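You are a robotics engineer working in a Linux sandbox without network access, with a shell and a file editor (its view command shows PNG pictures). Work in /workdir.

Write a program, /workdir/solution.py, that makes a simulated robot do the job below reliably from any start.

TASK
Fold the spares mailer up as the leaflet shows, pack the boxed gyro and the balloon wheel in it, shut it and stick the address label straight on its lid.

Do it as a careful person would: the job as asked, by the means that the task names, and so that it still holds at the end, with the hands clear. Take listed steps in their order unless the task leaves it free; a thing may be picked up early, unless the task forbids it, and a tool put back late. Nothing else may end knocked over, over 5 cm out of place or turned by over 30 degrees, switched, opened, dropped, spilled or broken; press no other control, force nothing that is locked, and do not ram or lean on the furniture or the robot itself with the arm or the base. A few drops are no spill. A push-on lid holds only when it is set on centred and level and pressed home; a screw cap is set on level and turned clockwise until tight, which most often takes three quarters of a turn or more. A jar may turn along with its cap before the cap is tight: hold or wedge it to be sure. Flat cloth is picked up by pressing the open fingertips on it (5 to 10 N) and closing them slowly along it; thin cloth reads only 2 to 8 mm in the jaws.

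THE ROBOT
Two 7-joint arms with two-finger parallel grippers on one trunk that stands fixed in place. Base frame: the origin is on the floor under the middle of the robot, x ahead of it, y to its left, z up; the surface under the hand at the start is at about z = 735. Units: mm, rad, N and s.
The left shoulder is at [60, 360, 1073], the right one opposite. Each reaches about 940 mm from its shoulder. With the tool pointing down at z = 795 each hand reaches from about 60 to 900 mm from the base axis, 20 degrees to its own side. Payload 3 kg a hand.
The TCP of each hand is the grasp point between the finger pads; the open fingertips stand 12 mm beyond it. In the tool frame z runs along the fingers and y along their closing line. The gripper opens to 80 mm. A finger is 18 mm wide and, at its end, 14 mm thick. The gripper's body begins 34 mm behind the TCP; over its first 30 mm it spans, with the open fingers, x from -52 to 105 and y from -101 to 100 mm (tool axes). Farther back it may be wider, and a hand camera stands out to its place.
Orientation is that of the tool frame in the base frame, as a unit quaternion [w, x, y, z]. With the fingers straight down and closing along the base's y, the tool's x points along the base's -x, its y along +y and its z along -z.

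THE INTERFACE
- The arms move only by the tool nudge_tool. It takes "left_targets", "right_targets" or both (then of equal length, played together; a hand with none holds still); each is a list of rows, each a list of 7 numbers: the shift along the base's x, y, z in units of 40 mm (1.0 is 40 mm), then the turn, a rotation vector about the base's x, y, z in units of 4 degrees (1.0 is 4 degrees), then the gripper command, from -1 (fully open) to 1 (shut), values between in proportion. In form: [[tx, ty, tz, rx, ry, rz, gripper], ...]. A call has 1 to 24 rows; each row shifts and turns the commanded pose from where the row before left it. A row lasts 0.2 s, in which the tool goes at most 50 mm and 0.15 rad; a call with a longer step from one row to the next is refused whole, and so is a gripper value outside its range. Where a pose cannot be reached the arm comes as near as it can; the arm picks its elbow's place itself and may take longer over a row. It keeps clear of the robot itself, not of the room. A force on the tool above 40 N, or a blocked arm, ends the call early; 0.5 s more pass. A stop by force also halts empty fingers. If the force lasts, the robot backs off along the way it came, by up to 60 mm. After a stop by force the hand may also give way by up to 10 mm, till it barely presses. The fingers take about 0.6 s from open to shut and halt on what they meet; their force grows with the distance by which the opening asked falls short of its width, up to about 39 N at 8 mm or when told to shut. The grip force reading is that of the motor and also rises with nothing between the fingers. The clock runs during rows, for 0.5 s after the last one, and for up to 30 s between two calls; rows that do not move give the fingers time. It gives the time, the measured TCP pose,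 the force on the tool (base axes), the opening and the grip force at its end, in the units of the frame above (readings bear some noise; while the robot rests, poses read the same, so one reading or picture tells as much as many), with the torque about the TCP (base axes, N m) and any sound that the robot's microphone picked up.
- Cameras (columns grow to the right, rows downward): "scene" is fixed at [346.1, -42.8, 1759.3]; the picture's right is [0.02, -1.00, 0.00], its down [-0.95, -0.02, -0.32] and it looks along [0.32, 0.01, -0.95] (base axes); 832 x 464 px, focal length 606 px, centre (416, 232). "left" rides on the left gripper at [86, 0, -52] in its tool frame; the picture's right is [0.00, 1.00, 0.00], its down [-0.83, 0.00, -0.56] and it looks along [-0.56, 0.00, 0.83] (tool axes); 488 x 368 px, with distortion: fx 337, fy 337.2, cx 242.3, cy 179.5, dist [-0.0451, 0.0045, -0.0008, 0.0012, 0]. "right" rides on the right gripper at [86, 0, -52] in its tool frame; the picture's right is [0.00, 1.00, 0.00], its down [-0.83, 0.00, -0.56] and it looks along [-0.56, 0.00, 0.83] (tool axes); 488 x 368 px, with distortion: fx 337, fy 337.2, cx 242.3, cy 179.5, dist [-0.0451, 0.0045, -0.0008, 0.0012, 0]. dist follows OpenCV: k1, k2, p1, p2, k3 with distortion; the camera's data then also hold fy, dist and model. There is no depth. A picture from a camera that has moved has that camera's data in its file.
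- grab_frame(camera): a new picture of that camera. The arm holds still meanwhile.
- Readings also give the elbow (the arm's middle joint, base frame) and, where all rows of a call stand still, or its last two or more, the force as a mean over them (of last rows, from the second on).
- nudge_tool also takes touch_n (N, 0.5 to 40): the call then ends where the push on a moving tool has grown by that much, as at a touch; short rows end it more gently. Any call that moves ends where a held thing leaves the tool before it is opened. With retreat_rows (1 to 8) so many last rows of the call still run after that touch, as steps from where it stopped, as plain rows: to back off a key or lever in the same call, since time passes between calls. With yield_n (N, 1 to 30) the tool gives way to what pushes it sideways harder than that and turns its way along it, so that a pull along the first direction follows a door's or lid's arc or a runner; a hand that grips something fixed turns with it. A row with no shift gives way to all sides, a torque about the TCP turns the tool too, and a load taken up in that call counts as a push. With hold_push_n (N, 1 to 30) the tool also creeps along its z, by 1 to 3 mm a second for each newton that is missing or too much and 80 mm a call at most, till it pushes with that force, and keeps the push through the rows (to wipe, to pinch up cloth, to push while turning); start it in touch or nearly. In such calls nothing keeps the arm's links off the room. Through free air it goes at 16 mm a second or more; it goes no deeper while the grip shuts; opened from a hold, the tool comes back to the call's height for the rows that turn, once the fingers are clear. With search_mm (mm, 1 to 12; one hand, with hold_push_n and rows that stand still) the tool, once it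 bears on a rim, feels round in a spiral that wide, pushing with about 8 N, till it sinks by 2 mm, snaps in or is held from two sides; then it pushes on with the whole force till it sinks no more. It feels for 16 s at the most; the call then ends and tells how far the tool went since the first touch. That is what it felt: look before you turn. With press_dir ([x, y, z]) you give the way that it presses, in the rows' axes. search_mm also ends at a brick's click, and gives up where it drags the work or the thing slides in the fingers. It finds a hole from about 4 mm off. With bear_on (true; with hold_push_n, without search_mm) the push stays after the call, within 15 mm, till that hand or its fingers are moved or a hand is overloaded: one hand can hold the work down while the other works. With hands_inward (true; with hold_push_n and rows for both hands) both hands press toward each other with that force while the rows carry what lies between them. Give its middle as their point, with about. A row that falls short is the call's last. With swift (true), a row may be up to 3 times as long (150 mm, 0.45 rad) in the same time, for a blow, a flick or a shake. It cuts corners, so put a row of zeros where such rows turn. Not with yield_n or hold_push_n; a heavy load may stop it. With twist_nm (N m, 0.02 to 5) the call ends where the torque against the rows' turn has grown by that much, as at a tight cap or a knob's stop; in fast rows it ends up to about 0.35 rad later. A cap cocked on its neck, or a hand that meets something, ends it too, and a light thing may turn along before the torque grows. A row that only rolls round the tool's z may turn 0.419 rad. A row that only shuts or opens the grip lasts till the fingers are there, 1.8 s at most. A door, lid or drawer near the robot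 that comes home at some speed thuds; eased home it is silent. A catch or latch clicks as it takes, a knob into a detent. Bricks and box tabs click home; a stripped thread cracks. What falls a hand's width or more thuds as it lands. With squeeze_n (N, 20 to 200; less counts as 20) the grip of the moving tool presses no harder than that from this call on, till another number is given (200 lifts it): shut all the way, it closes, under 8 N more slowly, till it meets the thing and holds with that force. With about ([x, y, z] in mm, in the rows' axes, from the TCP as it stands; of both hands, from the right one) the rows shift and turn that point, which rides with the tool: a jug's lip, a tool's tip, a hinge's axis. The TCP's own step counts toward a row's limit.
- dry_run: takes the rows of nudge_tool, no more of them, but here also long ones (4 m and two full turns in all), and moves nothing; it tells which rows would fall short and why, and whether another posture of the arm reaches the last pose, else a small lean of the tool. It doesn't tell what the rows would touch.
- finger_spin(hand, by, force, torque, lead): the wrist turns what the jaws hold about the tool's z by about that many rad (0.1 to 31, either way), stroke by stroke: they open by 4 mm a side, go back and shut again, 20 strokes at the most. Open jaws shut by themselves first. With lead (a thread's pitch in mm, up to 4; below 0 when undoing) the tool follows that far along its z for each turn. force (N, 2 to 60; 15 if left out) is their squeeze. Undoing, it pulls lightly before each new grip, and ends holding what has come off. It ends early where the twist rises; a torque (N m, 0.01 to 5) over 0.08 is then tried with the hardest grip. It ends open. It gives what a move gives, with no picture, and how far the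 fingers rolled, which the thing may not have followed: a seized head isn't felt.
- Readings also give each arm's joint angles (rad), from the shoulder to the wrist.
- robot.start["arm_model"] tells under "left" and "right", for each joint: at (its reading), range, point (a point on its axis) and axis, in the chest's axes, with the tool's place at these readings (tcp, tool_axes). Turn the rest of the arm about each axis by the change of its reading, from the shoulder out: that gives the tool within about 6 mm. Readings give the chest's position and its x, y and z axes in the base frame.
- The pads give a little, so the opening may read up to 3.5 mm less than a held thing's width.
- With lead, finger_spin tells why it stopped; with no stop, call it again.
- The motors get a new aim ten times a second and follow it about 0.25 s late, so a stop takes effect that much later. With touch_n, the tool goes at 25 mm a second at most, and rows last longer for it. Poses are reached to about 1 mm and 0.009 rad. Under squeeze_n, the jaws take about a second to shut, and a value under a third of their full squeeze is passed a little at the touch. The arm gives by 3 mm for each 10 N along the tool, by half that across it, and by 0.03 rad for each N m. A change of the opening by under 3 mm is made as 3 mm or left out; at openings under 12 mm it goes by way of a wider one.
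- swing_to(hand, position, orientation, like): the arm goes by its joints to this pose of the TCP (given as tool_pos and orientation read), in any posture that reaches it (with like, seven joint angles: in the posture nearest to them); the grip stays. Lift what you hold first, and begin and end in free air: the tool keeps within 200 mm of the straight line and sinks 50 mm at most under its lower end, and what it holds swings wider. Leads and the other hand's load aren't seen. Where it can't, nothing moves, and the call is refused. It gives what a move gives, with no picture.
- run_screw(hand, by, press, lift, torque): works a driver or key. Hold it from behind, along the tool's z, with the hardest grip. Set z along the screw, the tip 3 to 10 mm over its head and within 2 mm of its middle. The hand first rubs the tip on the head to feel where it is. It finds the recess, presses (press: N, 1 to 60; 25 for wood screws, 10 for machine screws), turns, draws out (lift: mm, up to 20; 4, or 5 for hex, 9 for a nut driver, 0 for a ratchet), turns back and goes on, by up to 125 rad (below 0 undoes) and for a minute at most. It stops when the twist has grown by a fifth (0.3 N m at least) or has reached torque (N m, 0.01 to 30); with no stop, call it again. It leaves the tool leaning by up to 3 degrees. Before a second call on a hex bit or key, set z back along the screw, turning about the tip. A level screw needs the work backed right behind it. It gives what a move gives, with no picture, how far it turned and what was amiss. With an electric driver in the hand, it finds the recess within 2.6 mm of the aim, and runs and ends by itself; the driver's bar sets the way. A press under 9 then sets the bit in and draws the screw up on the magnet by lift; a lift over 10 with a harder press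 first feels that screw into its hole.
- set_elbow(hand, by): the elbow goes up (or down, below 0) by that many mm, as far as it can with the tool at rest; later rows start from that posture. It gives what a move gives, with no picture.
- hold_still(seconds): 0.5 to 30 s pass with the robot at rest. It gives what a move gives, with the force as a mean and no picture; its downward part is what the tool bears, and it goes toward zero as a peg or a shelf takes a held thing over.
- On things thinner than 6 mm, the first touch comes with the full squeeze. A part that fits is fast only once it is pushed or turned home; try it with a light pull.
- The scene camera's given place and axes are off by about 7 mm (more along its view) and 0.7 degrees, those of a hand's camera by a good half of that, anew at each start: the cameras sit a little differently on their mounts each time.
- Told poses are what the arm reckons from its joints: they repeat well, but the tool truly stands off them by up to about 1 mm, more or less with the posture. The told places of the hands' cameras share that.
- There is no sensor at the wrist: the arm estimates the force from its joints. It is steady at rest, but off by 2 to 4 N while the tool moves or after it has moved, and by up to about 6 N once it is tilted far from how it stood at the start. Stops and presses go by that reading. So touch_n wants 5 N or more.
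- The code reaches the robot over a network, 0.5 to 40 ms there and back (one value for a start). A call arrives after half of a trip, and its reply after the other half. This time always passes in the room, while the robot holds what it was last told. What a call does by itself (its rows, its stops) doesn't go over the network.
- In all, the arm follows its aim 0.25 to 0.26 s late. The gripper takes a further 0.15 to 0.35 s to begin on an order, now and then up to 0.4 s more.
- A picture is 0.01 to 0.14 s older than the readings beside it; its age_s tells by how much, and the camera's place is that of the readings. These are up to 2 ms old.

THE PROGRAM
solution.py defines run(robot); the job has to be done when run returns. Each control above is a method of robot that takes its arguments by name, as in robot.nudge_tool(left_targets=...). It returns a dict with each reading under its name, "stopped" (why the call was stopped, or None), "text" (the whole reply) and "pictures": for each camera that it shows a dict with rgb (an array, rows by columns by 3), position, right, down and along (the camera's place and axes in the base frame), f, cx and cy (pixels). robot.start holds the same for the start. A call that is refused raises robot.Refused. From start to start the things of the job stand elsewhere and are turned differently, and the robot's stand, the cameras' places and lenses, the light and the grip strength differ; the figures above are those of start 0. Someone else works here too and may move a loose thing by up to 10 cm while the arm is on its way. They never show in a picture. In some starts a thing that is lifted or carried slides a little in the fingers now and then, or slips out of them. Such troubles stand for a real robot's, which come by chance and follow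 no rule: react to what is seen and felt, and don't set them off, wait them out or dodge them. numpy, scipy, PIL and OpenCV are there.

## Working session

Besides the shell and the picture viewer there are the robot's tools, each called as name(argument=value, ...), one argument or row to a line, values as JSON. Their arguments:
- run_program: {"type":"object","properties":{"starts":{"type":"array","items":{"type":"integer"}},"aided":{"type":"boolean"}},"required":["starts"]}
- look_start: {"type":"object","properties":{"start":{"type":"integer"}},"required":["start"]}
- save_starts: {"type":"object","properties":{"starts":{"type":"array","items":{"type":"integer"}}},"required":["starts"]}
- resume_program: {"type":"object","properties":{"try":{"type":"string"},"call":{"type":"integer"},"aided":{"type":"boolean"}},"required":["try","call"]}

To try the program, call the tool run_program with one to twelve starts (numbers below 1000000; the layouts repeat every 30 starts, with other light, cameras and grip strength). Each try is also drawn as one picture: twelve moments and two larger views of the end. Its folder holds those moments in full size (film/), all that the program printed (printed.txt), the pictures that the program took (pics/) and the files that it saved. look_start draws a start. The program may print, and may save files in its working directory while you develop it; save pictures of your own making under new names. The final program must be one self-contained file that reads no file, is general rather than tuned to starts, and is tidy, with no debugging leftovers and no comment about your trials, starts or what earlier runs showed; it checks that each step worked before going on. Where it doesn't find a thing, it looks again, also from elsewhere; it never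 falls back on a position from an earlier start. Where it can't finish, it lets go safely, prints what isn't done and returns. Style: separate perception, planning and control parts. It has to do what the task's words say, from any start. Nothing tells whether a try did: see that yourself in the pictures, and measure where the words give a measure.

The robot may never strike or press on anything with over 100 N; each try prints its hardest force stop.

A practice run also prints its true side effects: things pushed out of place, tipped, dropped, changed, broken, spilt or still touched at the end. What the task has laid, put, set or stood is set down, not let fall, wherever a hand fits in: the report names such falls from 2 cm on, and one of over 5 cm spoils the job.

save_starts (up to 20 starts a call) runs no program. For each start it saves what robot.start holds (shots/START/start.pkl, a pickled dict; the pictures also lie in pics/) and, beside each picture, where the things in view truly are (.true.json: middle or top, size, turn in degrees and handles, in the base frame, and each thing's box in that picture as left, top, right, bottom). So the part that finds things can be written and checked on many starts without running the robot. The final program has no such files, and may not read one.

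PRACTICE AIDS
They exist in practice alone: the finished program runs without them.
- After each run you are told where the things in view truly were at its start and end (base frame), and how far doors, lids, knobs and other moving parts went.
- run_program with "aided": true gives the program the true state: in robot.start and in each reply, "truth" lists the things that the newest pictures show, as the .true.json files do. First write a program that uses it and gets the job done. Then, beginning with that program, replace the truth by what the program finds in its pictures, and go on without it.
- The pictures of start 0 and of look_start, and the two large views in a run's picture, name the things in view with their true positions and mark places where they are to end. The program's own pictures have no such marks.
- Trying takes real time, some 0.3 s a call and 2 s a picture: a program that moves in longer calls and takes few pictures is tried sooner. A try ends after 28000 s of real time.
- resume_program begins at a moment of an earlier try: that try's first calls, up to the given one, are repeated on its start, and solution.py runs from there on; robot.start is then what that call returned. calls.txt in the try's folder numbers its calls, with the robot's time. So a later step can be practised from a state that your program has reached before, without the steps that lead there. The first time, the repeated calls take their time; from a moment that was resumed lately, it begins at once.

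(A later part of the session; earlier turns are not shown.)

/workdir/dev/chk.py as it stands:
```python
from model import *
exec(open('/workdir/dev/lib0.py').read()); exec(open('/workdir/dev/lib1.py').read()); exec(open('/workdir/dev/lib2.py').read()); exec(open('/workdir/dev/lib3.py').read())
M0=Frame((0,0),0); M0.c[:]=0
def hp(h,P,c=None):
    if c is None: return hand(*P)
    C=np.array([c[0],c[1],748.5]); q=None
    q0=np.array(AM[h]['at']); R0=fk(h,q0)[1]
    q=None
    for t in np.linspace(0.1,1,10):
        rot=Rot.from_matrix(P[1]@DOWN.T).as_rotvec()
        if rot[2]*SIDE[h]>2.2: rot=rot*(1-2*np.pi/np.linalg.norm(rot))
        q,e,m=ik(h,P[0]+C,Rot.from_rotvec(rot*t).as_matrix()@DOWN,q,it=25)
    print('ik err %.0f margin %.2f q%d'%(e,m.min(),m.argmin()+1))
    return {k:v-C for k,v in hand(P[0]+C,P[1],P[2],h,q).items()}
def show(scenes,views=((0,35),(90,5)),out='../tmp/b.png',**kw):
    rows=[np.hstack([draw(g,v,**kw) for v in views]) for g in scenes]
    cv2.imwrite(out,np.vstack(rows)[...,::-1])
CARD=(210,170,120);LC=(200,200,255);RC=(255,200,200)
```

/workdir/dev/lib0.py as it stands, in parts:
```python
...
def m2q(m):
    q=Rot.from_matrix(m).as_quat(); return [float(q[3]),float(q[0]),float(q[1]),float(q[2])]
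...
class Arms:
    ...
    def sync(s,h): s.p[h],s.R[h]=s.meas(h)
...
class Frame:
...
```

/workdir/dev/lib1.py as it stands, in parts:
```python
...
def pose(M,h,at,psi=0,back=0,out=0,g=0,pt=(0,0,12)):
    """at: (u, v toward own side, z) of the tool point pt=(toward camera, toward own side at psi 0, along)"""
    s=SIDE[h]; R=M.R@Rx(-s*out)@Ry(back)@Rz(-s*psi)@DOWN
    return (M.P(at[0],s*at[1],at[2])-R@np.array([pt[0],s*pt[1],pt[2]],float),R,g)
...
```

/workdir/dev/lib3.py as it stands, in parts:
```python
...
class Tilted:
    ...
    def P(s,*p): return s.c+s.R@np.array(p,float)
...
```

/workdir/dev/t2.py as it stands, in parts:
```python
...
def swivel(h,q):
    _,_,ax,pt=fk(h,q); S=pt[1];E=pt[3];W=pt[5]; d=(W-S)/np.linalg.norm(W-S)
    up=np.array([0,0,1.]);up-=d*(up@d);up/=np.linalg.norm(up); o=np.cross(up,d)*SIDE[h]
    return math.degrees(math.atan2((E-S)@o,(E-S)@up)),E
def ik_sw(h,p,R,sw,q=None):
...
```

View /workdir/tmp/a.png

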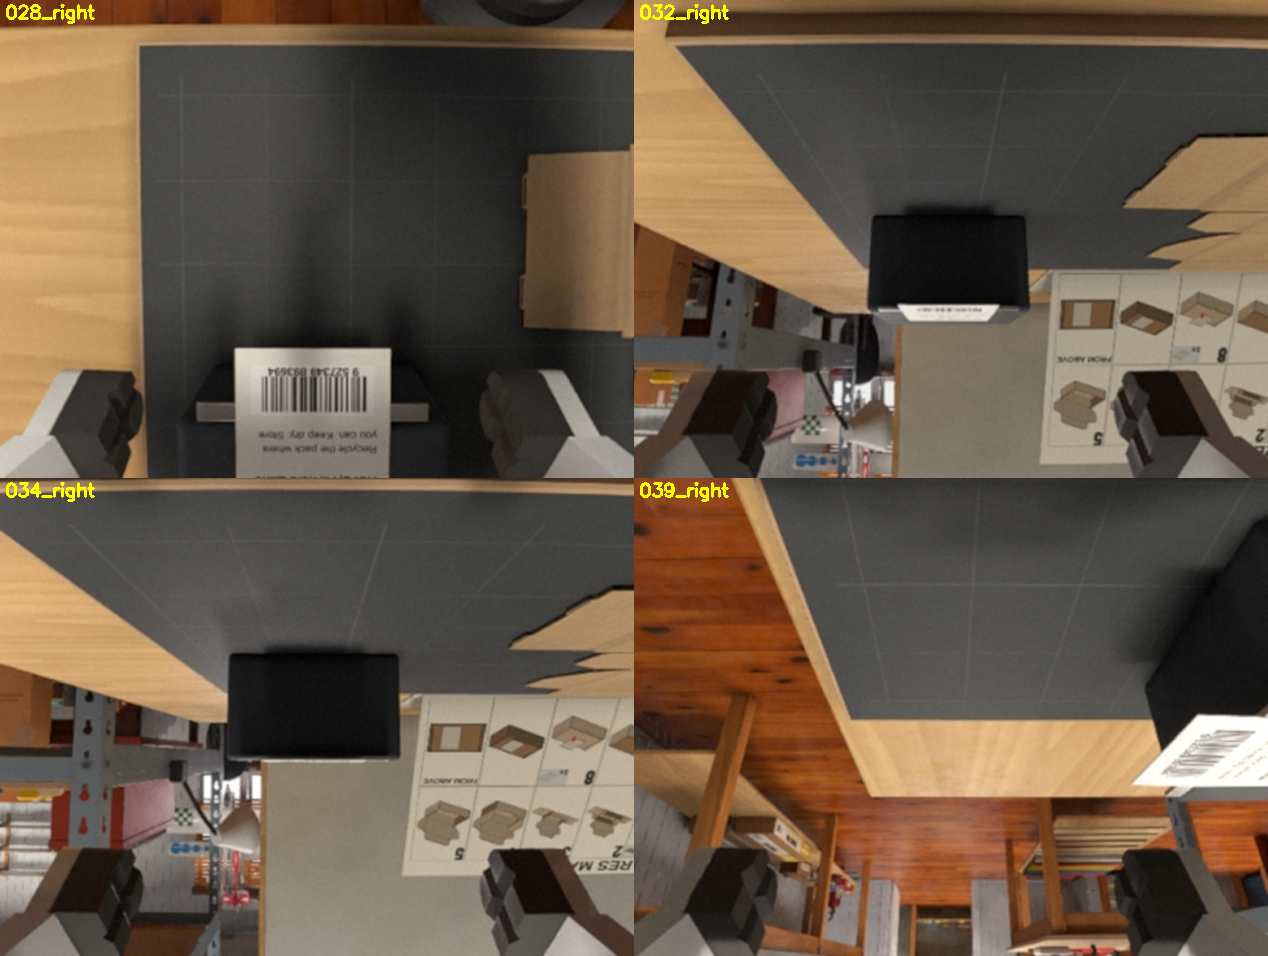

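```bash
cd /workdir && tail -3 runs/054_start0/calls.txt && cat >> dev/lib3.py <<'EOF'
def swing(A,h,P,like=None):
    kw=dict(like=like) if like else {}
    A.last=A.r.swing_to(hand=h,position=[float(x) for x in P[0]],orientation=m2q(P[1]),**kw); A.sync(h); print('swing',h,A.last[h+'_elbow'],A.last[h+'_joint angles'],A.last['clock'],A.last['stopped'],A.p[h]-P[0])
EOF
cd dev && cat > t3.py <<'EOF'
from t2 import *
h='right'
def show(name,P):
    for sw in (20,40,60,80):
        q,e=ik_sw(h,P[0],P[1],sw,[-0.5,0.8,1.0,2.3,-1.8,0.7,0.3]); lo,hi=np.array(AM[h]['range']).T; m=np.minimum(q-lo,hi-q)
        print(name,sw,q,'e%.3f'%e,'m %.2f q%d'%(m.min(),m.argmin()+1),swivel(h,q)[1].round())
print(np.array(AM[h]['range']).T)
for c in ((662,-350),(602,-489),(602,-249)): show('pick%s'%(c,),pose(Frame(c,0),h,(14,0,73),90,-60,0,30))
for c in ((589,-48),(530,-160),(530,75)): show('put%s'%(c,),pose(Frame(c,0),h,(-35,0,73),90,-50,0,30))
EOF
python t3.py
```

```text
202 405.4 s nudge_tool
203 406.7 s nudge_tool
204 406.7 s grab_frame
[[-2.86 -1.73 -2.86  0.1  -2.86 -0.58 -3.65]
 [ 2.86  1.73  2.86  3.04  2.86  3.12  2.08]]
[[ 60.  360.    0. ]
 [ 60.  360.    0. ]
 [-35.8 369.1 301. ]
 [ 40.8 351.4 325.9]
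 [393.4 280.8 168.1]
 [393.4 280.8 168.1]
 [480.  264.5  61.2]]
[[ 0.    0.   -1.  ]
 [ 0.09  1.    0.  ]
 [ 0.3  -0.03 -0.95]
 [ 0.21  0.98  0.04]
 [-0.8   0.15  0.59]
 [ 0.19  0.98  0.  ]
 [-0.   -0.    1.  ]]
[0.0946, -0.30962, 0.12566, 2.5035, 0.04555, 0.94475, 0.18989]
[[-2.86 -1.73 -2.86  0.1  -2.86 -0.58 -3.65]
 [ 2.86  1.73  2.86  3.04  2.86  3.12  2.08]]
pick(662, -350) 20 [-0.66  0.61  0.63  2.19 -3.01  0.6   1.11] e0.000 m -0.15 q5 [ 277. -466. 1293.]
pick(662, -350) 40 [-1.04  0.87  0.96  2.2  -2.94  0.66  0.69] e0.000 m -0.08 q5 [ 257. -561. 1240.]
pick(662, -350) 60 [-1.25  1.19  1.13  2.23 -2.91  0.73  0.3 ] e0.000 m -0.05 q5 [ 226. -628. 1159.]
pick(662, -350) 80 [-1.4   1.51  1.21  2.25 -2.9   0.81 -0.05] e0.000 m -0.04 q5 [ 189. -660. 1062.]
pick(602, -489) 20 [-1.03  0.56  0.7   2.3  -3.44  0.56  1.32] e0.000 m -0.58 q5 [ 220. -521. 1308.]
pick(602, -489) 40 [-1.4   0.85  1.    2.27 -3.28  0.48  0.82] e0.000 m -0.42 q5 [ 173. -611. 1249.]
pick(602, -489) 60 [-1.62  1.18  1.12  2.26 -3.08  0.46  0.27] e0.000 m -0.22 q5 [ 119. -669. 1160.]
pick(602, -489) 80 [-1.78  1.52  1.17  2.28 -2.9   0.52 -0.25] e0.000 m -0.04 q5 [  68. -686. 1057.]
pick(602, -249) 20 [-0.54  0.54  0.72  2.38 -2.78  0.79  1.06] e0.000 m 0.08 q5 [ 272. -425. 1313.]
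pick(602, -249) 40 [-0.93  0.82  1.03  2.41 -2.8   0.91  0.72] e0.000 m 0.06 q5 [ 272. -525. 1258.]
pick(602, -249) 60 [-1.13  1.14  1.16  2.44 -2.85  1.02  0.41] e0.000 m 0.01 q5 [ 256. -601. 1175.]
pick(602, -249) 80 [-1.28  1.47  1.2   2.46 -2.93  1.1   0.1 ] e0.000 m -0.07 q5 [ 225. -642. 1075.]
put(589, -48) 20 [-0.07  0.56  0.7   2.27 -2.16  0.8   0.83] e0.000 m 0.70 q5 [ 284. -322. 1308.]
put(589, -48) 40 [-0.42  0.82  1.06  2.3  -2.26  1.04  0.65] e0.000 m 0.61 q5 [ 325. -400. 1260.]
put(589, -48) 60 [-0.6   1.13  1.23  2.34 -2.39  1.27  0.46] e0.000 m 0.48 q5 [ 349. -464. 1183.]
put(589, -48) 80 [-0.72  1.46  1.31  2.37 -2.55  1.47  0.26] e0.000 m 0.27 q2 [ 351. -507. 1088.]
put(530, -160) 20 [-0.53  0.42  0.97  2.6  -2.4   0.81  0.97] e0.000 m 0.44 q4 [ 243. -389. 1342.]
put(530, -160) 40 [-0.85  0.74  1.21  2.64 -2.44  1.03  0.72] e0.000 m 0.39 q4 [ 272. -485. 1287.]
put(530, -160) 60 [-1.01  1.07  1.27  2.68 -2.54  1.24  0.48] e0.000 m 0.33 q5 [ 281. -562. 1203.]
put(530, -160) 80 [-1.13  1.41  1.26  2.71 -2.68  1.41  0.23] e0.000 m 0.19 q5 [ 267. -612. 1100.]
put(530, 75) 20 [ 0.3   0.62  0.63  2.13 -1.9   0.92  0.8 ] e0.000 m 0.91 q4 [ 272. -243. 1292.]
put(530, 75) 40 [-0.04  0.85  1.    2.15 -2.06  1.18  0.7 ] e0.000 m 0.80 q5 [ 330. -300. 1247.]
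put(530, 75) 60 [-0.22  1.15  1.21  2.18 -2.24  1.43  0.56] e0.000 m 0.58 q2 [ 370. -350. 1176.]
put(530, 75) 80 [-0.33  1.47  1.34  2.22 -2.45  1.64  0.39] e0.000 m 0.26 q2 [ 385. -385. 1086.]
```

```bash
cd /workdir && ls && wc -l dev/*.py
```

```text
__pycache__
dev
mk.sh
pics
runs
shots
solution.py
start0
tmp
tools_mont.py
   19 dev/cam.py
   18 dev/chk.py
   21 dev/ikscan.py
   74 dev/lib0.py
  120 dev/lib1.py
  121 dev/lib2.py
   47 dev/lib3.py
   96 dev/model.py
   11 dev/mont.py
   14 dev/run.py
   19 dev/t1.py
   24 dev/t2.py
    9 dev/t3.py
  593 total
```

```bash
cd /workdir && cat dev/lib0.py dev/lib1.py
```

```text
import numpy as np, cv2, math, pickle, json, re
from scipy.spatial.transform import Rotation as Rot, Slerp
np.set_printoptions(precision=1, suppress=True, linewidth=200)
DOWN = np.array([[-1.,0,0],[0,1,0],[0,0,-1]])
def rv(axis, deg): 
    a=np.array(axis,float); return Rot.from_rotvec(a/np.linalg.norm(a)*math.radians(deg)).as_matrix()
def Rx(d): return rv([1,0,0],d)
def Ry(d): return rv([0,1,0],d)
def Rz(d): return rv([0,0,1],d)
def q2m(q): return Rot.from_quat([q[1],q[2],q[3],q[0]]).as_matrix()
def m2q(m):
    q=Rot.from_matrix(m).as_quat(); return [float(q[3]),float(q[0]),float(q[1]),float(q[2])]
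HANDS=('left','right')
class Arms:
    def __init__(s, robot):
        s.r=robot; s.last=robot.start; s.n=0
        s.p={h:np.array(s.last[h+'_tool_pos'],float) for h in HANDS}
        s.R={h:q2m(s.last[h+'_orientation']) for h in HANDS}
        s.g={h:s.last[h+'_gripper_width'] for h in HANDS}
    def meas(s,h): return np.array(s.last[h+'_tool_pos'],float), q2m(s.last[h+'_orientation'])
    def sync(s,h): s.p[h],s.R[h]=s.meas(h)
    def rows(s,h,poses):
        out=[];p,R=s.p[h],s.R[h]
        for (p2,R2,g) in poses:
            out.append([float(v) for v in np.r_[(p2-p)/40, np.degrees(Rot.from_matrix(R2@R.T).as_rotvec())/4, np.clip(1-g/40,-1,1)]])
            p,R=p2,R2
        return out
    def line(s,a,b,n):
        sl=Slerp([0,1],Rot.from_matrix([a[1],b[1]]))
        return [(a[0]+(b[0]-a[0])*t, sl(t).as_matrix(), b[2]) for t in np.arange(1,n+1)/n]
    def count(s,a,b,step=40,turn=7):
        return max(1,math.ceil(np.linalg.norm(b[0]-a[0])/step), math.ceil(np.degrees(Rot.from_matrix(b[1]@a[1].T).magnitude())/turn))
    def play(s,paths,**kw):
        n=len(next(iter(paths.values()))); i=0
        while i<n:
            args={h+'_targets':s.rows(h,paths[h][i:i+24]) for h in paths}
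            s.last=s.r.nudge_tool(**args,**kw)
            if s.last.get('sound'): print('SOUND',s.last['sound'])
            for h in paths: s.p[h],s.R[h],s.g[h]=paths[h][i:i+24][-1]
            why=s.last['stopped']
            if not why:
                if any(np.linalg.norm(s.meas(h)[0]-s.p[h])>22 for h in paths):
                    print('SHORT',s.last['text'][-300:]); s.report('short'); raise RuntimeError('short')
                i+=24; continue
            print('STOPPED',why[:70])
            if 'touch_n' not in kw and 'left the tool' not in why: s.report('stop'); raise RuntimeError('stop')
            for h in HANDS: s.sync(h)
            if 'left the tool' not in why: break
            row=re.search(r'row (\d+)',why); i+=max(1,int(row.group(1))-1) if row else 24
            if i>=n: i=n-1
        return s.last
    def move(s,step=40,turn=7,n=None,left=None,right=None,**kw):
        T={}
        for h,t in (('left',left),('right',right)):
            if t is not None:
                t=list(t)+[None]*(3-len(t))
                T[h]=(s.p[h] if t[0] is None else np.array(t[0],float), s.R[h] if t[1] is None else t[1], s.g[h] if t[2] is None else t[2])
        n=n or max(s.count((s.p[h],s.R[h]),T[h],step,turn) for h in T)
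        return s.play({h:s.line((s.p[h],s.R[h]),T[h],n) for h in T},**kw)
    def report(s,tag=''):
        for h in HANDS:
            p,R=s.meas(h)
            print(tag,h,'p',p,'err',p-s.p[h],'aerr %.1f'%np.degrees(Rot.from_matrix(R@s.R[h].T).magnitude()),'F',s.last[h+'_wrist_force'],'w',s.last[h+'_gripper_width'],'q',s.last[h+'_joint angles'])
SHORT={'front wall':'F','back wall':'B','lid':'lid','left front ear':'LFe','right front ear':'RFe','left back ear':'LBe','right back ear':'RBe','left outer wall':'Lo','left wall top':'Lt','left inner wall':'Li','right outer wall':'Ro','right wall top':'Rt','right inner wall':'Ri','left lid wing':'Lw','right lid wing':'Rw'}
def things(r): return {t['name']:t for t in r.get('truth',[])}
def tr(r,tag=''):
    T=things(r); m=T.get('spares mailer')
    s=' '.join('%s=%.0f'%(SHORT.get(n[14:],n[14:]),t['now']) for n,t in sorted(T.items()) if 'now' in t)
    print(tag,(m['centre'],m['yaw'],m['tilt']) if m else None,'|',s, '|', r.get('sound',''))
class Frame:
    def __init__(s,c,yaw): s.c=np.array([c[0],c[1],748.5]); s.R=Rz(yaw)
    def P(s,*p): return s.c+s.R@np.array(p,float)
def mframe(r):
    m=things(r)['spares mailer']; return Frame(m['centre'],m['yaw']+90)
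SIDE={'left':1,'right':-1}
OTHER={'left':'right','right':'left'}
def sind(a): return math.sin(math.radians(a))
def cosd(a): return math.cos(math.radians(a))
def pose(M,h,at,psi=0,back=0,out=0,g=0,pt=(0,0,12)):
    """at: (u, v toward own side, z) of the tool point pt=(toward camera, toward own side at psi 0, along)"""
    s=SIDE[h]; R=M.R@Rx(-s*out)@Ry(back)@Rz(-s*psi)@DOWN
    return (M.P(at[0],s*at[1],at[2])-R@np.array([pt[0],s*pt[1],pt[2]],float),R,g)
def fs(A): return ' '.join('%s F%s e%s'%(h[0],np.round(A.last[h+'_wrist_force']).astype(int).tolist(),np.round(A.meas(h)[0]-A.p[h]).astype(int).tolist()) for h in HANDS)
def st(A,tag):
    T=things(A.last); m=T.get('spares mailer')
    s=' '.join('%s=%.0f'%(SHORT.get(n[14:],n[14:]),t['now']) for n,t in sorted(T.items()) if 'now' in t and abs(t['now'])>1.5)
    print('%s t%.0f'%(tag,A.last['clock']),('%s y%g t%g'%([int(x) for x in m['centre']],m['yaw']+90,m['tilt'])) if m else None,'|',s,'|',fs(A),A.last.get('sound') or '')
def hold(A,s):
    A.last=A.r.hold_still(seconds=s)
    if A.last.get('sound'): print('SOUND',A.last['sound'])
def via(A,h,*poses,step=45,turn=8,**kw):
    cur=(A.p[h],A.R[h]); path=[]
    for p in poses:
        path+=A.line(cur,p,A.count(cur,p,step,turn)); cur=p
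    return A.play({h:path},**kw)
def both(A,L,R,step=45,turn=8,**kw):
    out={h:[] for h in HANDS}; cur={h:(A.p[h],A.R[h]) for h in HANDS}
    for l,r in zip(L,R):
        T={'left':l,'right':r}; n=max(A.count(cur[h],T[h],step,turn) for h in HANDS)
        for h in HANDS: out[h]+=A.line(cur[h],T[h],n); cur[h]=T[h]
    return A.play(out,**kw)
def duo(A,paths,**kw): return both(A,paths['left'],paths['right'],**kw)
def p0(A,M,push=35):
    P=lambda u,z:{h:pose(M,h,(u,190,z),psi=-90) for h in HANDS}
    seq=lambda *a:{h:[p[h] for p in a] for h in HANDS}
    duo(A,seq(P(74,120),P(74,15)))
    duo(A,seq(P(74,-0.4),P(65.6-push,-0.4)),step=6); st(A,'pushed')
    duo(A,seq(P(70-push,0),P(70-push,100)))
def p1(A,M,back,front,top=103):
    B=lambda z:pose(M,back,(101,60,z),180,25,10,0,(7,-10,12))
    duo(A,{back:[pose(M,back,(90,150,120),60,0,0,0),B(60),B(6)],
           front:[pose(M,front,(-120,120,120),0,-10,0,0),pose(M,front,(-135,75,60),0,-24,0,0),pose(M,front,(-119,75,0),0,-24,0,0,(-9,0,-18))]})
    via(A,back,B(-6),step=2); st(A,'hold')
    def at(a):
        out=np.clip((a-20)/2,0,20)
        if a<66: return pose(M,front,(56.5-170.5*cosd(a),75,170.5*sind(a)),0,-24,out,0,(-9,0,-10))
        return pose(M,front,(56.5-148*cosd(a)-1.5,75,148*sind(a)),0,-24,out,0,(-9,0,12))
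    via(A,front,*[at(a) for a in (0,2,4,7,10,14,20)],step=8); st(A,'lift20')
    via(A,front,*[at(a) for a in range(30,81,10)]); st(A,'lift80')
    via(A,front,*[at(a) for a in (90,top)]); st(A,'top'); hold(A,5); st(A,'dwell')
    via(A,front,*[at(a) for a in (90,80,70,60,50,45)]); st(A,'back')
def tipdown(A,M,back,front):
    T=lambda u,z:pose(M,front,(u,40,z),0,-5,0,0)
    duo(A,{back:[pose(M,back,(110,70,40),180,15,10,0),pose(M,back,(150,120,200),180,0,0,0),pose(M,back,(205,160,205),165,0,0,80)],
           front:[pose(M,front,(-100,75,90),0,-15,10,0),T(-115,175),T(-40,175)]})
    via(A,front,*[T(56.5-150*cosd(a),150*sind(a)+4) for a in (60,50,40,30,20,10,3)],step=20); st(A,'down')
    via(A,front,pose(M,front,(-80,20,50),0,-10,0,80))
def overfold(A,M,back,front,uh=-48,top=140):
    Hd=lambda z:pose(M,front,(uh,0,z),0,-20,0,80,(7,0,12))
    def B(u,z,lean,psi=180,v=99): return pose(M,back,(u,v,z),psi,lean,10,80,(-9,46,12))
    duo(A,{front:[Hd(20),Hd(6)],back:[B(228,170,0,160,105),B(228,40,0,160,105)]})
    via(A,front,Hd(-7),step=2); st(A,'hold')
    def at(a,r=46): return B(56.5+r*cosd(a)+1.5*sind(a),r*sind(a)-1.5*cosd(a),25)
    via(A,back,B(195,35,5,170),B(150,35,18),step=25); st(A,'b150')
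    via(A,back,B(100,42,25),at(80),at(90),step=20); st(A,'b90')
    via(A,back,at(100),at(110),at(120),step=6); st(A,'b120')
    for a in range(135,181,7):
        via(A,back,at(a),step=4); st(A,'b%d'%a)
        if np.linalg.norm(A.last[back+'_wrist_force'])>19: break
    hold(A,10); st(A,'dwell')
    via(A,back,at(125),at(110),at(90),B(110,50,20),B(160,80,10),step=20); st(A,'free')
def base_hold(A,M,h,v0=125):
    Hd=lambda z:pose(M,h,(3,v0,z),-12,0,0,80)
    via(A,h,Hd(40),Hd(5)); via(A,h,Hd(-11),step=2.5); st(A,'hold')
def f_at(M,h,a,lean=-24,c=30):
    if a<90+lean: return pose(M,h,(-56.5-57.5*cosd(a),c,57.5*sind(a)),0,lean,0,80,(-9,0,12-np.interp(a,(20,60),(22,12))))
    return pose(M,h,(-56.5-46*cosd(a)-1.5*sind(a),c,46*sind(a)-1.5*cosd(a)),0,lean,0,80,(-9,0,12))
def fold_f(A,M,h,top=140):
    via(A,h,pose(M,h,(-140,30,40),0,-24,0,80),pose(M,h,(-119,30,0),0,-24,0,80,(-9,0,-18)))
    via(A,h,*[f_at(M,h,a) for a in (0,5,10,20,30,45,60,75,90)],step=8); st(A,'f90')
    via(A,h,*[f_at(M,h,a) for a in (110,125)],step=6); st(A,'f125')
    for a in range(135,181,7):
        via(A,h,f_at(M,h,a),step=4); st(A,'f%d'%a)
        if np.linalg.norm(A.last[h+'_wrist_force'])>19: break
    hold(A,10); st(A,'dwell')
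    via(A,h,*[f_at(M,h,a) for a in (120,100,80)],pose(M,h,(-95,70,45),0,-20,0,80),step=20); st(A,'ffree')
def fe_at(M,h,e,r=40):
    return pose(M,h,(-60+r*sind(e)-1.5*cosd(e),95+r*cosd(e)+1.5*sind(e),30),0,-10,0,80,(np.interp(e,(80,100),(-9,9)),-53,12))
def be_at(M,h,e,r=42):
    return pose(M,h,(60-r*sind(e)+1.5*cosd(e),95+r*cosd(e)+1.5*sind(e),44-e/12),0,np.interp(e,(30,100),(-30,-20)),0,80,(np.interp(e,(80,100),(9,-9)),-53,2))
def shift(P,M,h,d): return (P[0]+M.R@np.array([d[0],SIDE[h]*d[1],d[2]]),P[1],P[2])
def ears(A,M,h,top=130):
    via(A,h,shift(fe_at(M,h,0),M,h,(-20,0,10)),*[fe_at(M,h,e) for e in range(0,top+1,13)],step=30); st(A,'fe'); hold(A,2)
    via(A,h,*[fe_at(M,h,e) for e in (110,90,70)],shift(fe_at(M,h,70),M,h,(10,52,0)),step=30); st(A,'fe free')
    b=be_at(M,h,0)
    via(A,h,shift(b,M,h,(-30,26,0)),shift(b,M,h,(5,26,0)),shift(b,M,h,(5,0,0)),step=30); st(A,'be in')
    via(A,h,*[be_at(M,h,e) for e in range(0,top+1,13)],step=30); st(A,'be'); hold(A,2)
    via(A,h,*[be_at(M,h,e) for e in (110,90,70)],shift(be_at(M,h,70),M,h,(-10,40,0)),step=30); st(A,'be free')
def swap1(A,M,back,front):
    duo(A,{back:[pose(M,back,(175,160,260),180,0,0,80),pose(M,back,(100,170,250),90,0,0,80),pose(M,back,(-5,150,220),-12,0,0,80),pose(M,back,(0,130,120),-12,0,0,80)],
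           front:[pose(M,front,(-45,10,30),0,-20,0,80),pose(M,front,(-100,40,50),0,-24,0,40),pose(M,front,(-140,55,50),0,-24,0,40),pose(M,front,(-140,55,40),0,-24,0,40)]})
def w_at(M,h,v,z,out,g,off=13,u=0): return pose(M,h,(u,v,z),0,0,out,g,(0,-(g/2+off),12))
def snap(A,h):
    A.r.grab_frame(camera=h)
def raise_wall(A,M,h):
    via(A,h,w_at(M,h,160,70,0,0),w_at(M,h,227,60,0,0),w_at(M,h,227,4,0,0))
    via(A,h,w_at(M,h,227,-2.5,0,0),w_at(M,h,217,-2.5,0,0),step=3); st(A,'edge')
    W=lambda v,z,l,g=0:w_at(M,h,v,z,l,g)
    via(A,h,W(216.5,3,0),W(215,10,8),W(212.5,19,16),step=5); st(A,'w19')
    via(A,h,W(207,29,22),W(200,36,25),step=5); st(A,'w36')
    via(A,h,W(178,38,25),step=5); st(A,'w38')
    via(A,h,W(170,52,25),step=5); st(A,'w52')
    via(A,h,W(158,70,25),step=8); st(A,'w70'); snap(A,h)
    via(A,h,W(140,86,25),step=8); st(A,'w86')
    via(A,h,W(120,97,25),step=8); st(A,'w97')
    via(A,h,W(120,97,25,80),W(97,103,25,80),step=8); st(A,'w90')
def roll_wall(A,M,h):
    via(A,h,*[w_at(M,h,95+46*cosd(a),61+46*sind(a),25,np.interp(a,(130,165),(80,60))) for a in (105,120,135,150,165)],step=8); st(A,'r165'); snap(A,h)
    via(A,h,w_at(M,h,50,59,25,55,0),step=5); st(A,'r180'); snap(A,h)
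    via(A,h,w_at(M,h,53,38,20,49.5,0),step=4); st(A,'r210'); snap(A,h)
    via(A,h,w_at(M,h,68,24,8,32,0),step=4); st(A,'r240'); snap(A,h)
    via(A,h,w_at(M,h,80,22,0,20,0),w_at(M,h,89.5,22,0,10,0),step=3); st(A,'r270'); snap(A,h)
def ang(A,n):
    t=things(A.last).get('spares mailer '+n); return t and t['now']
```

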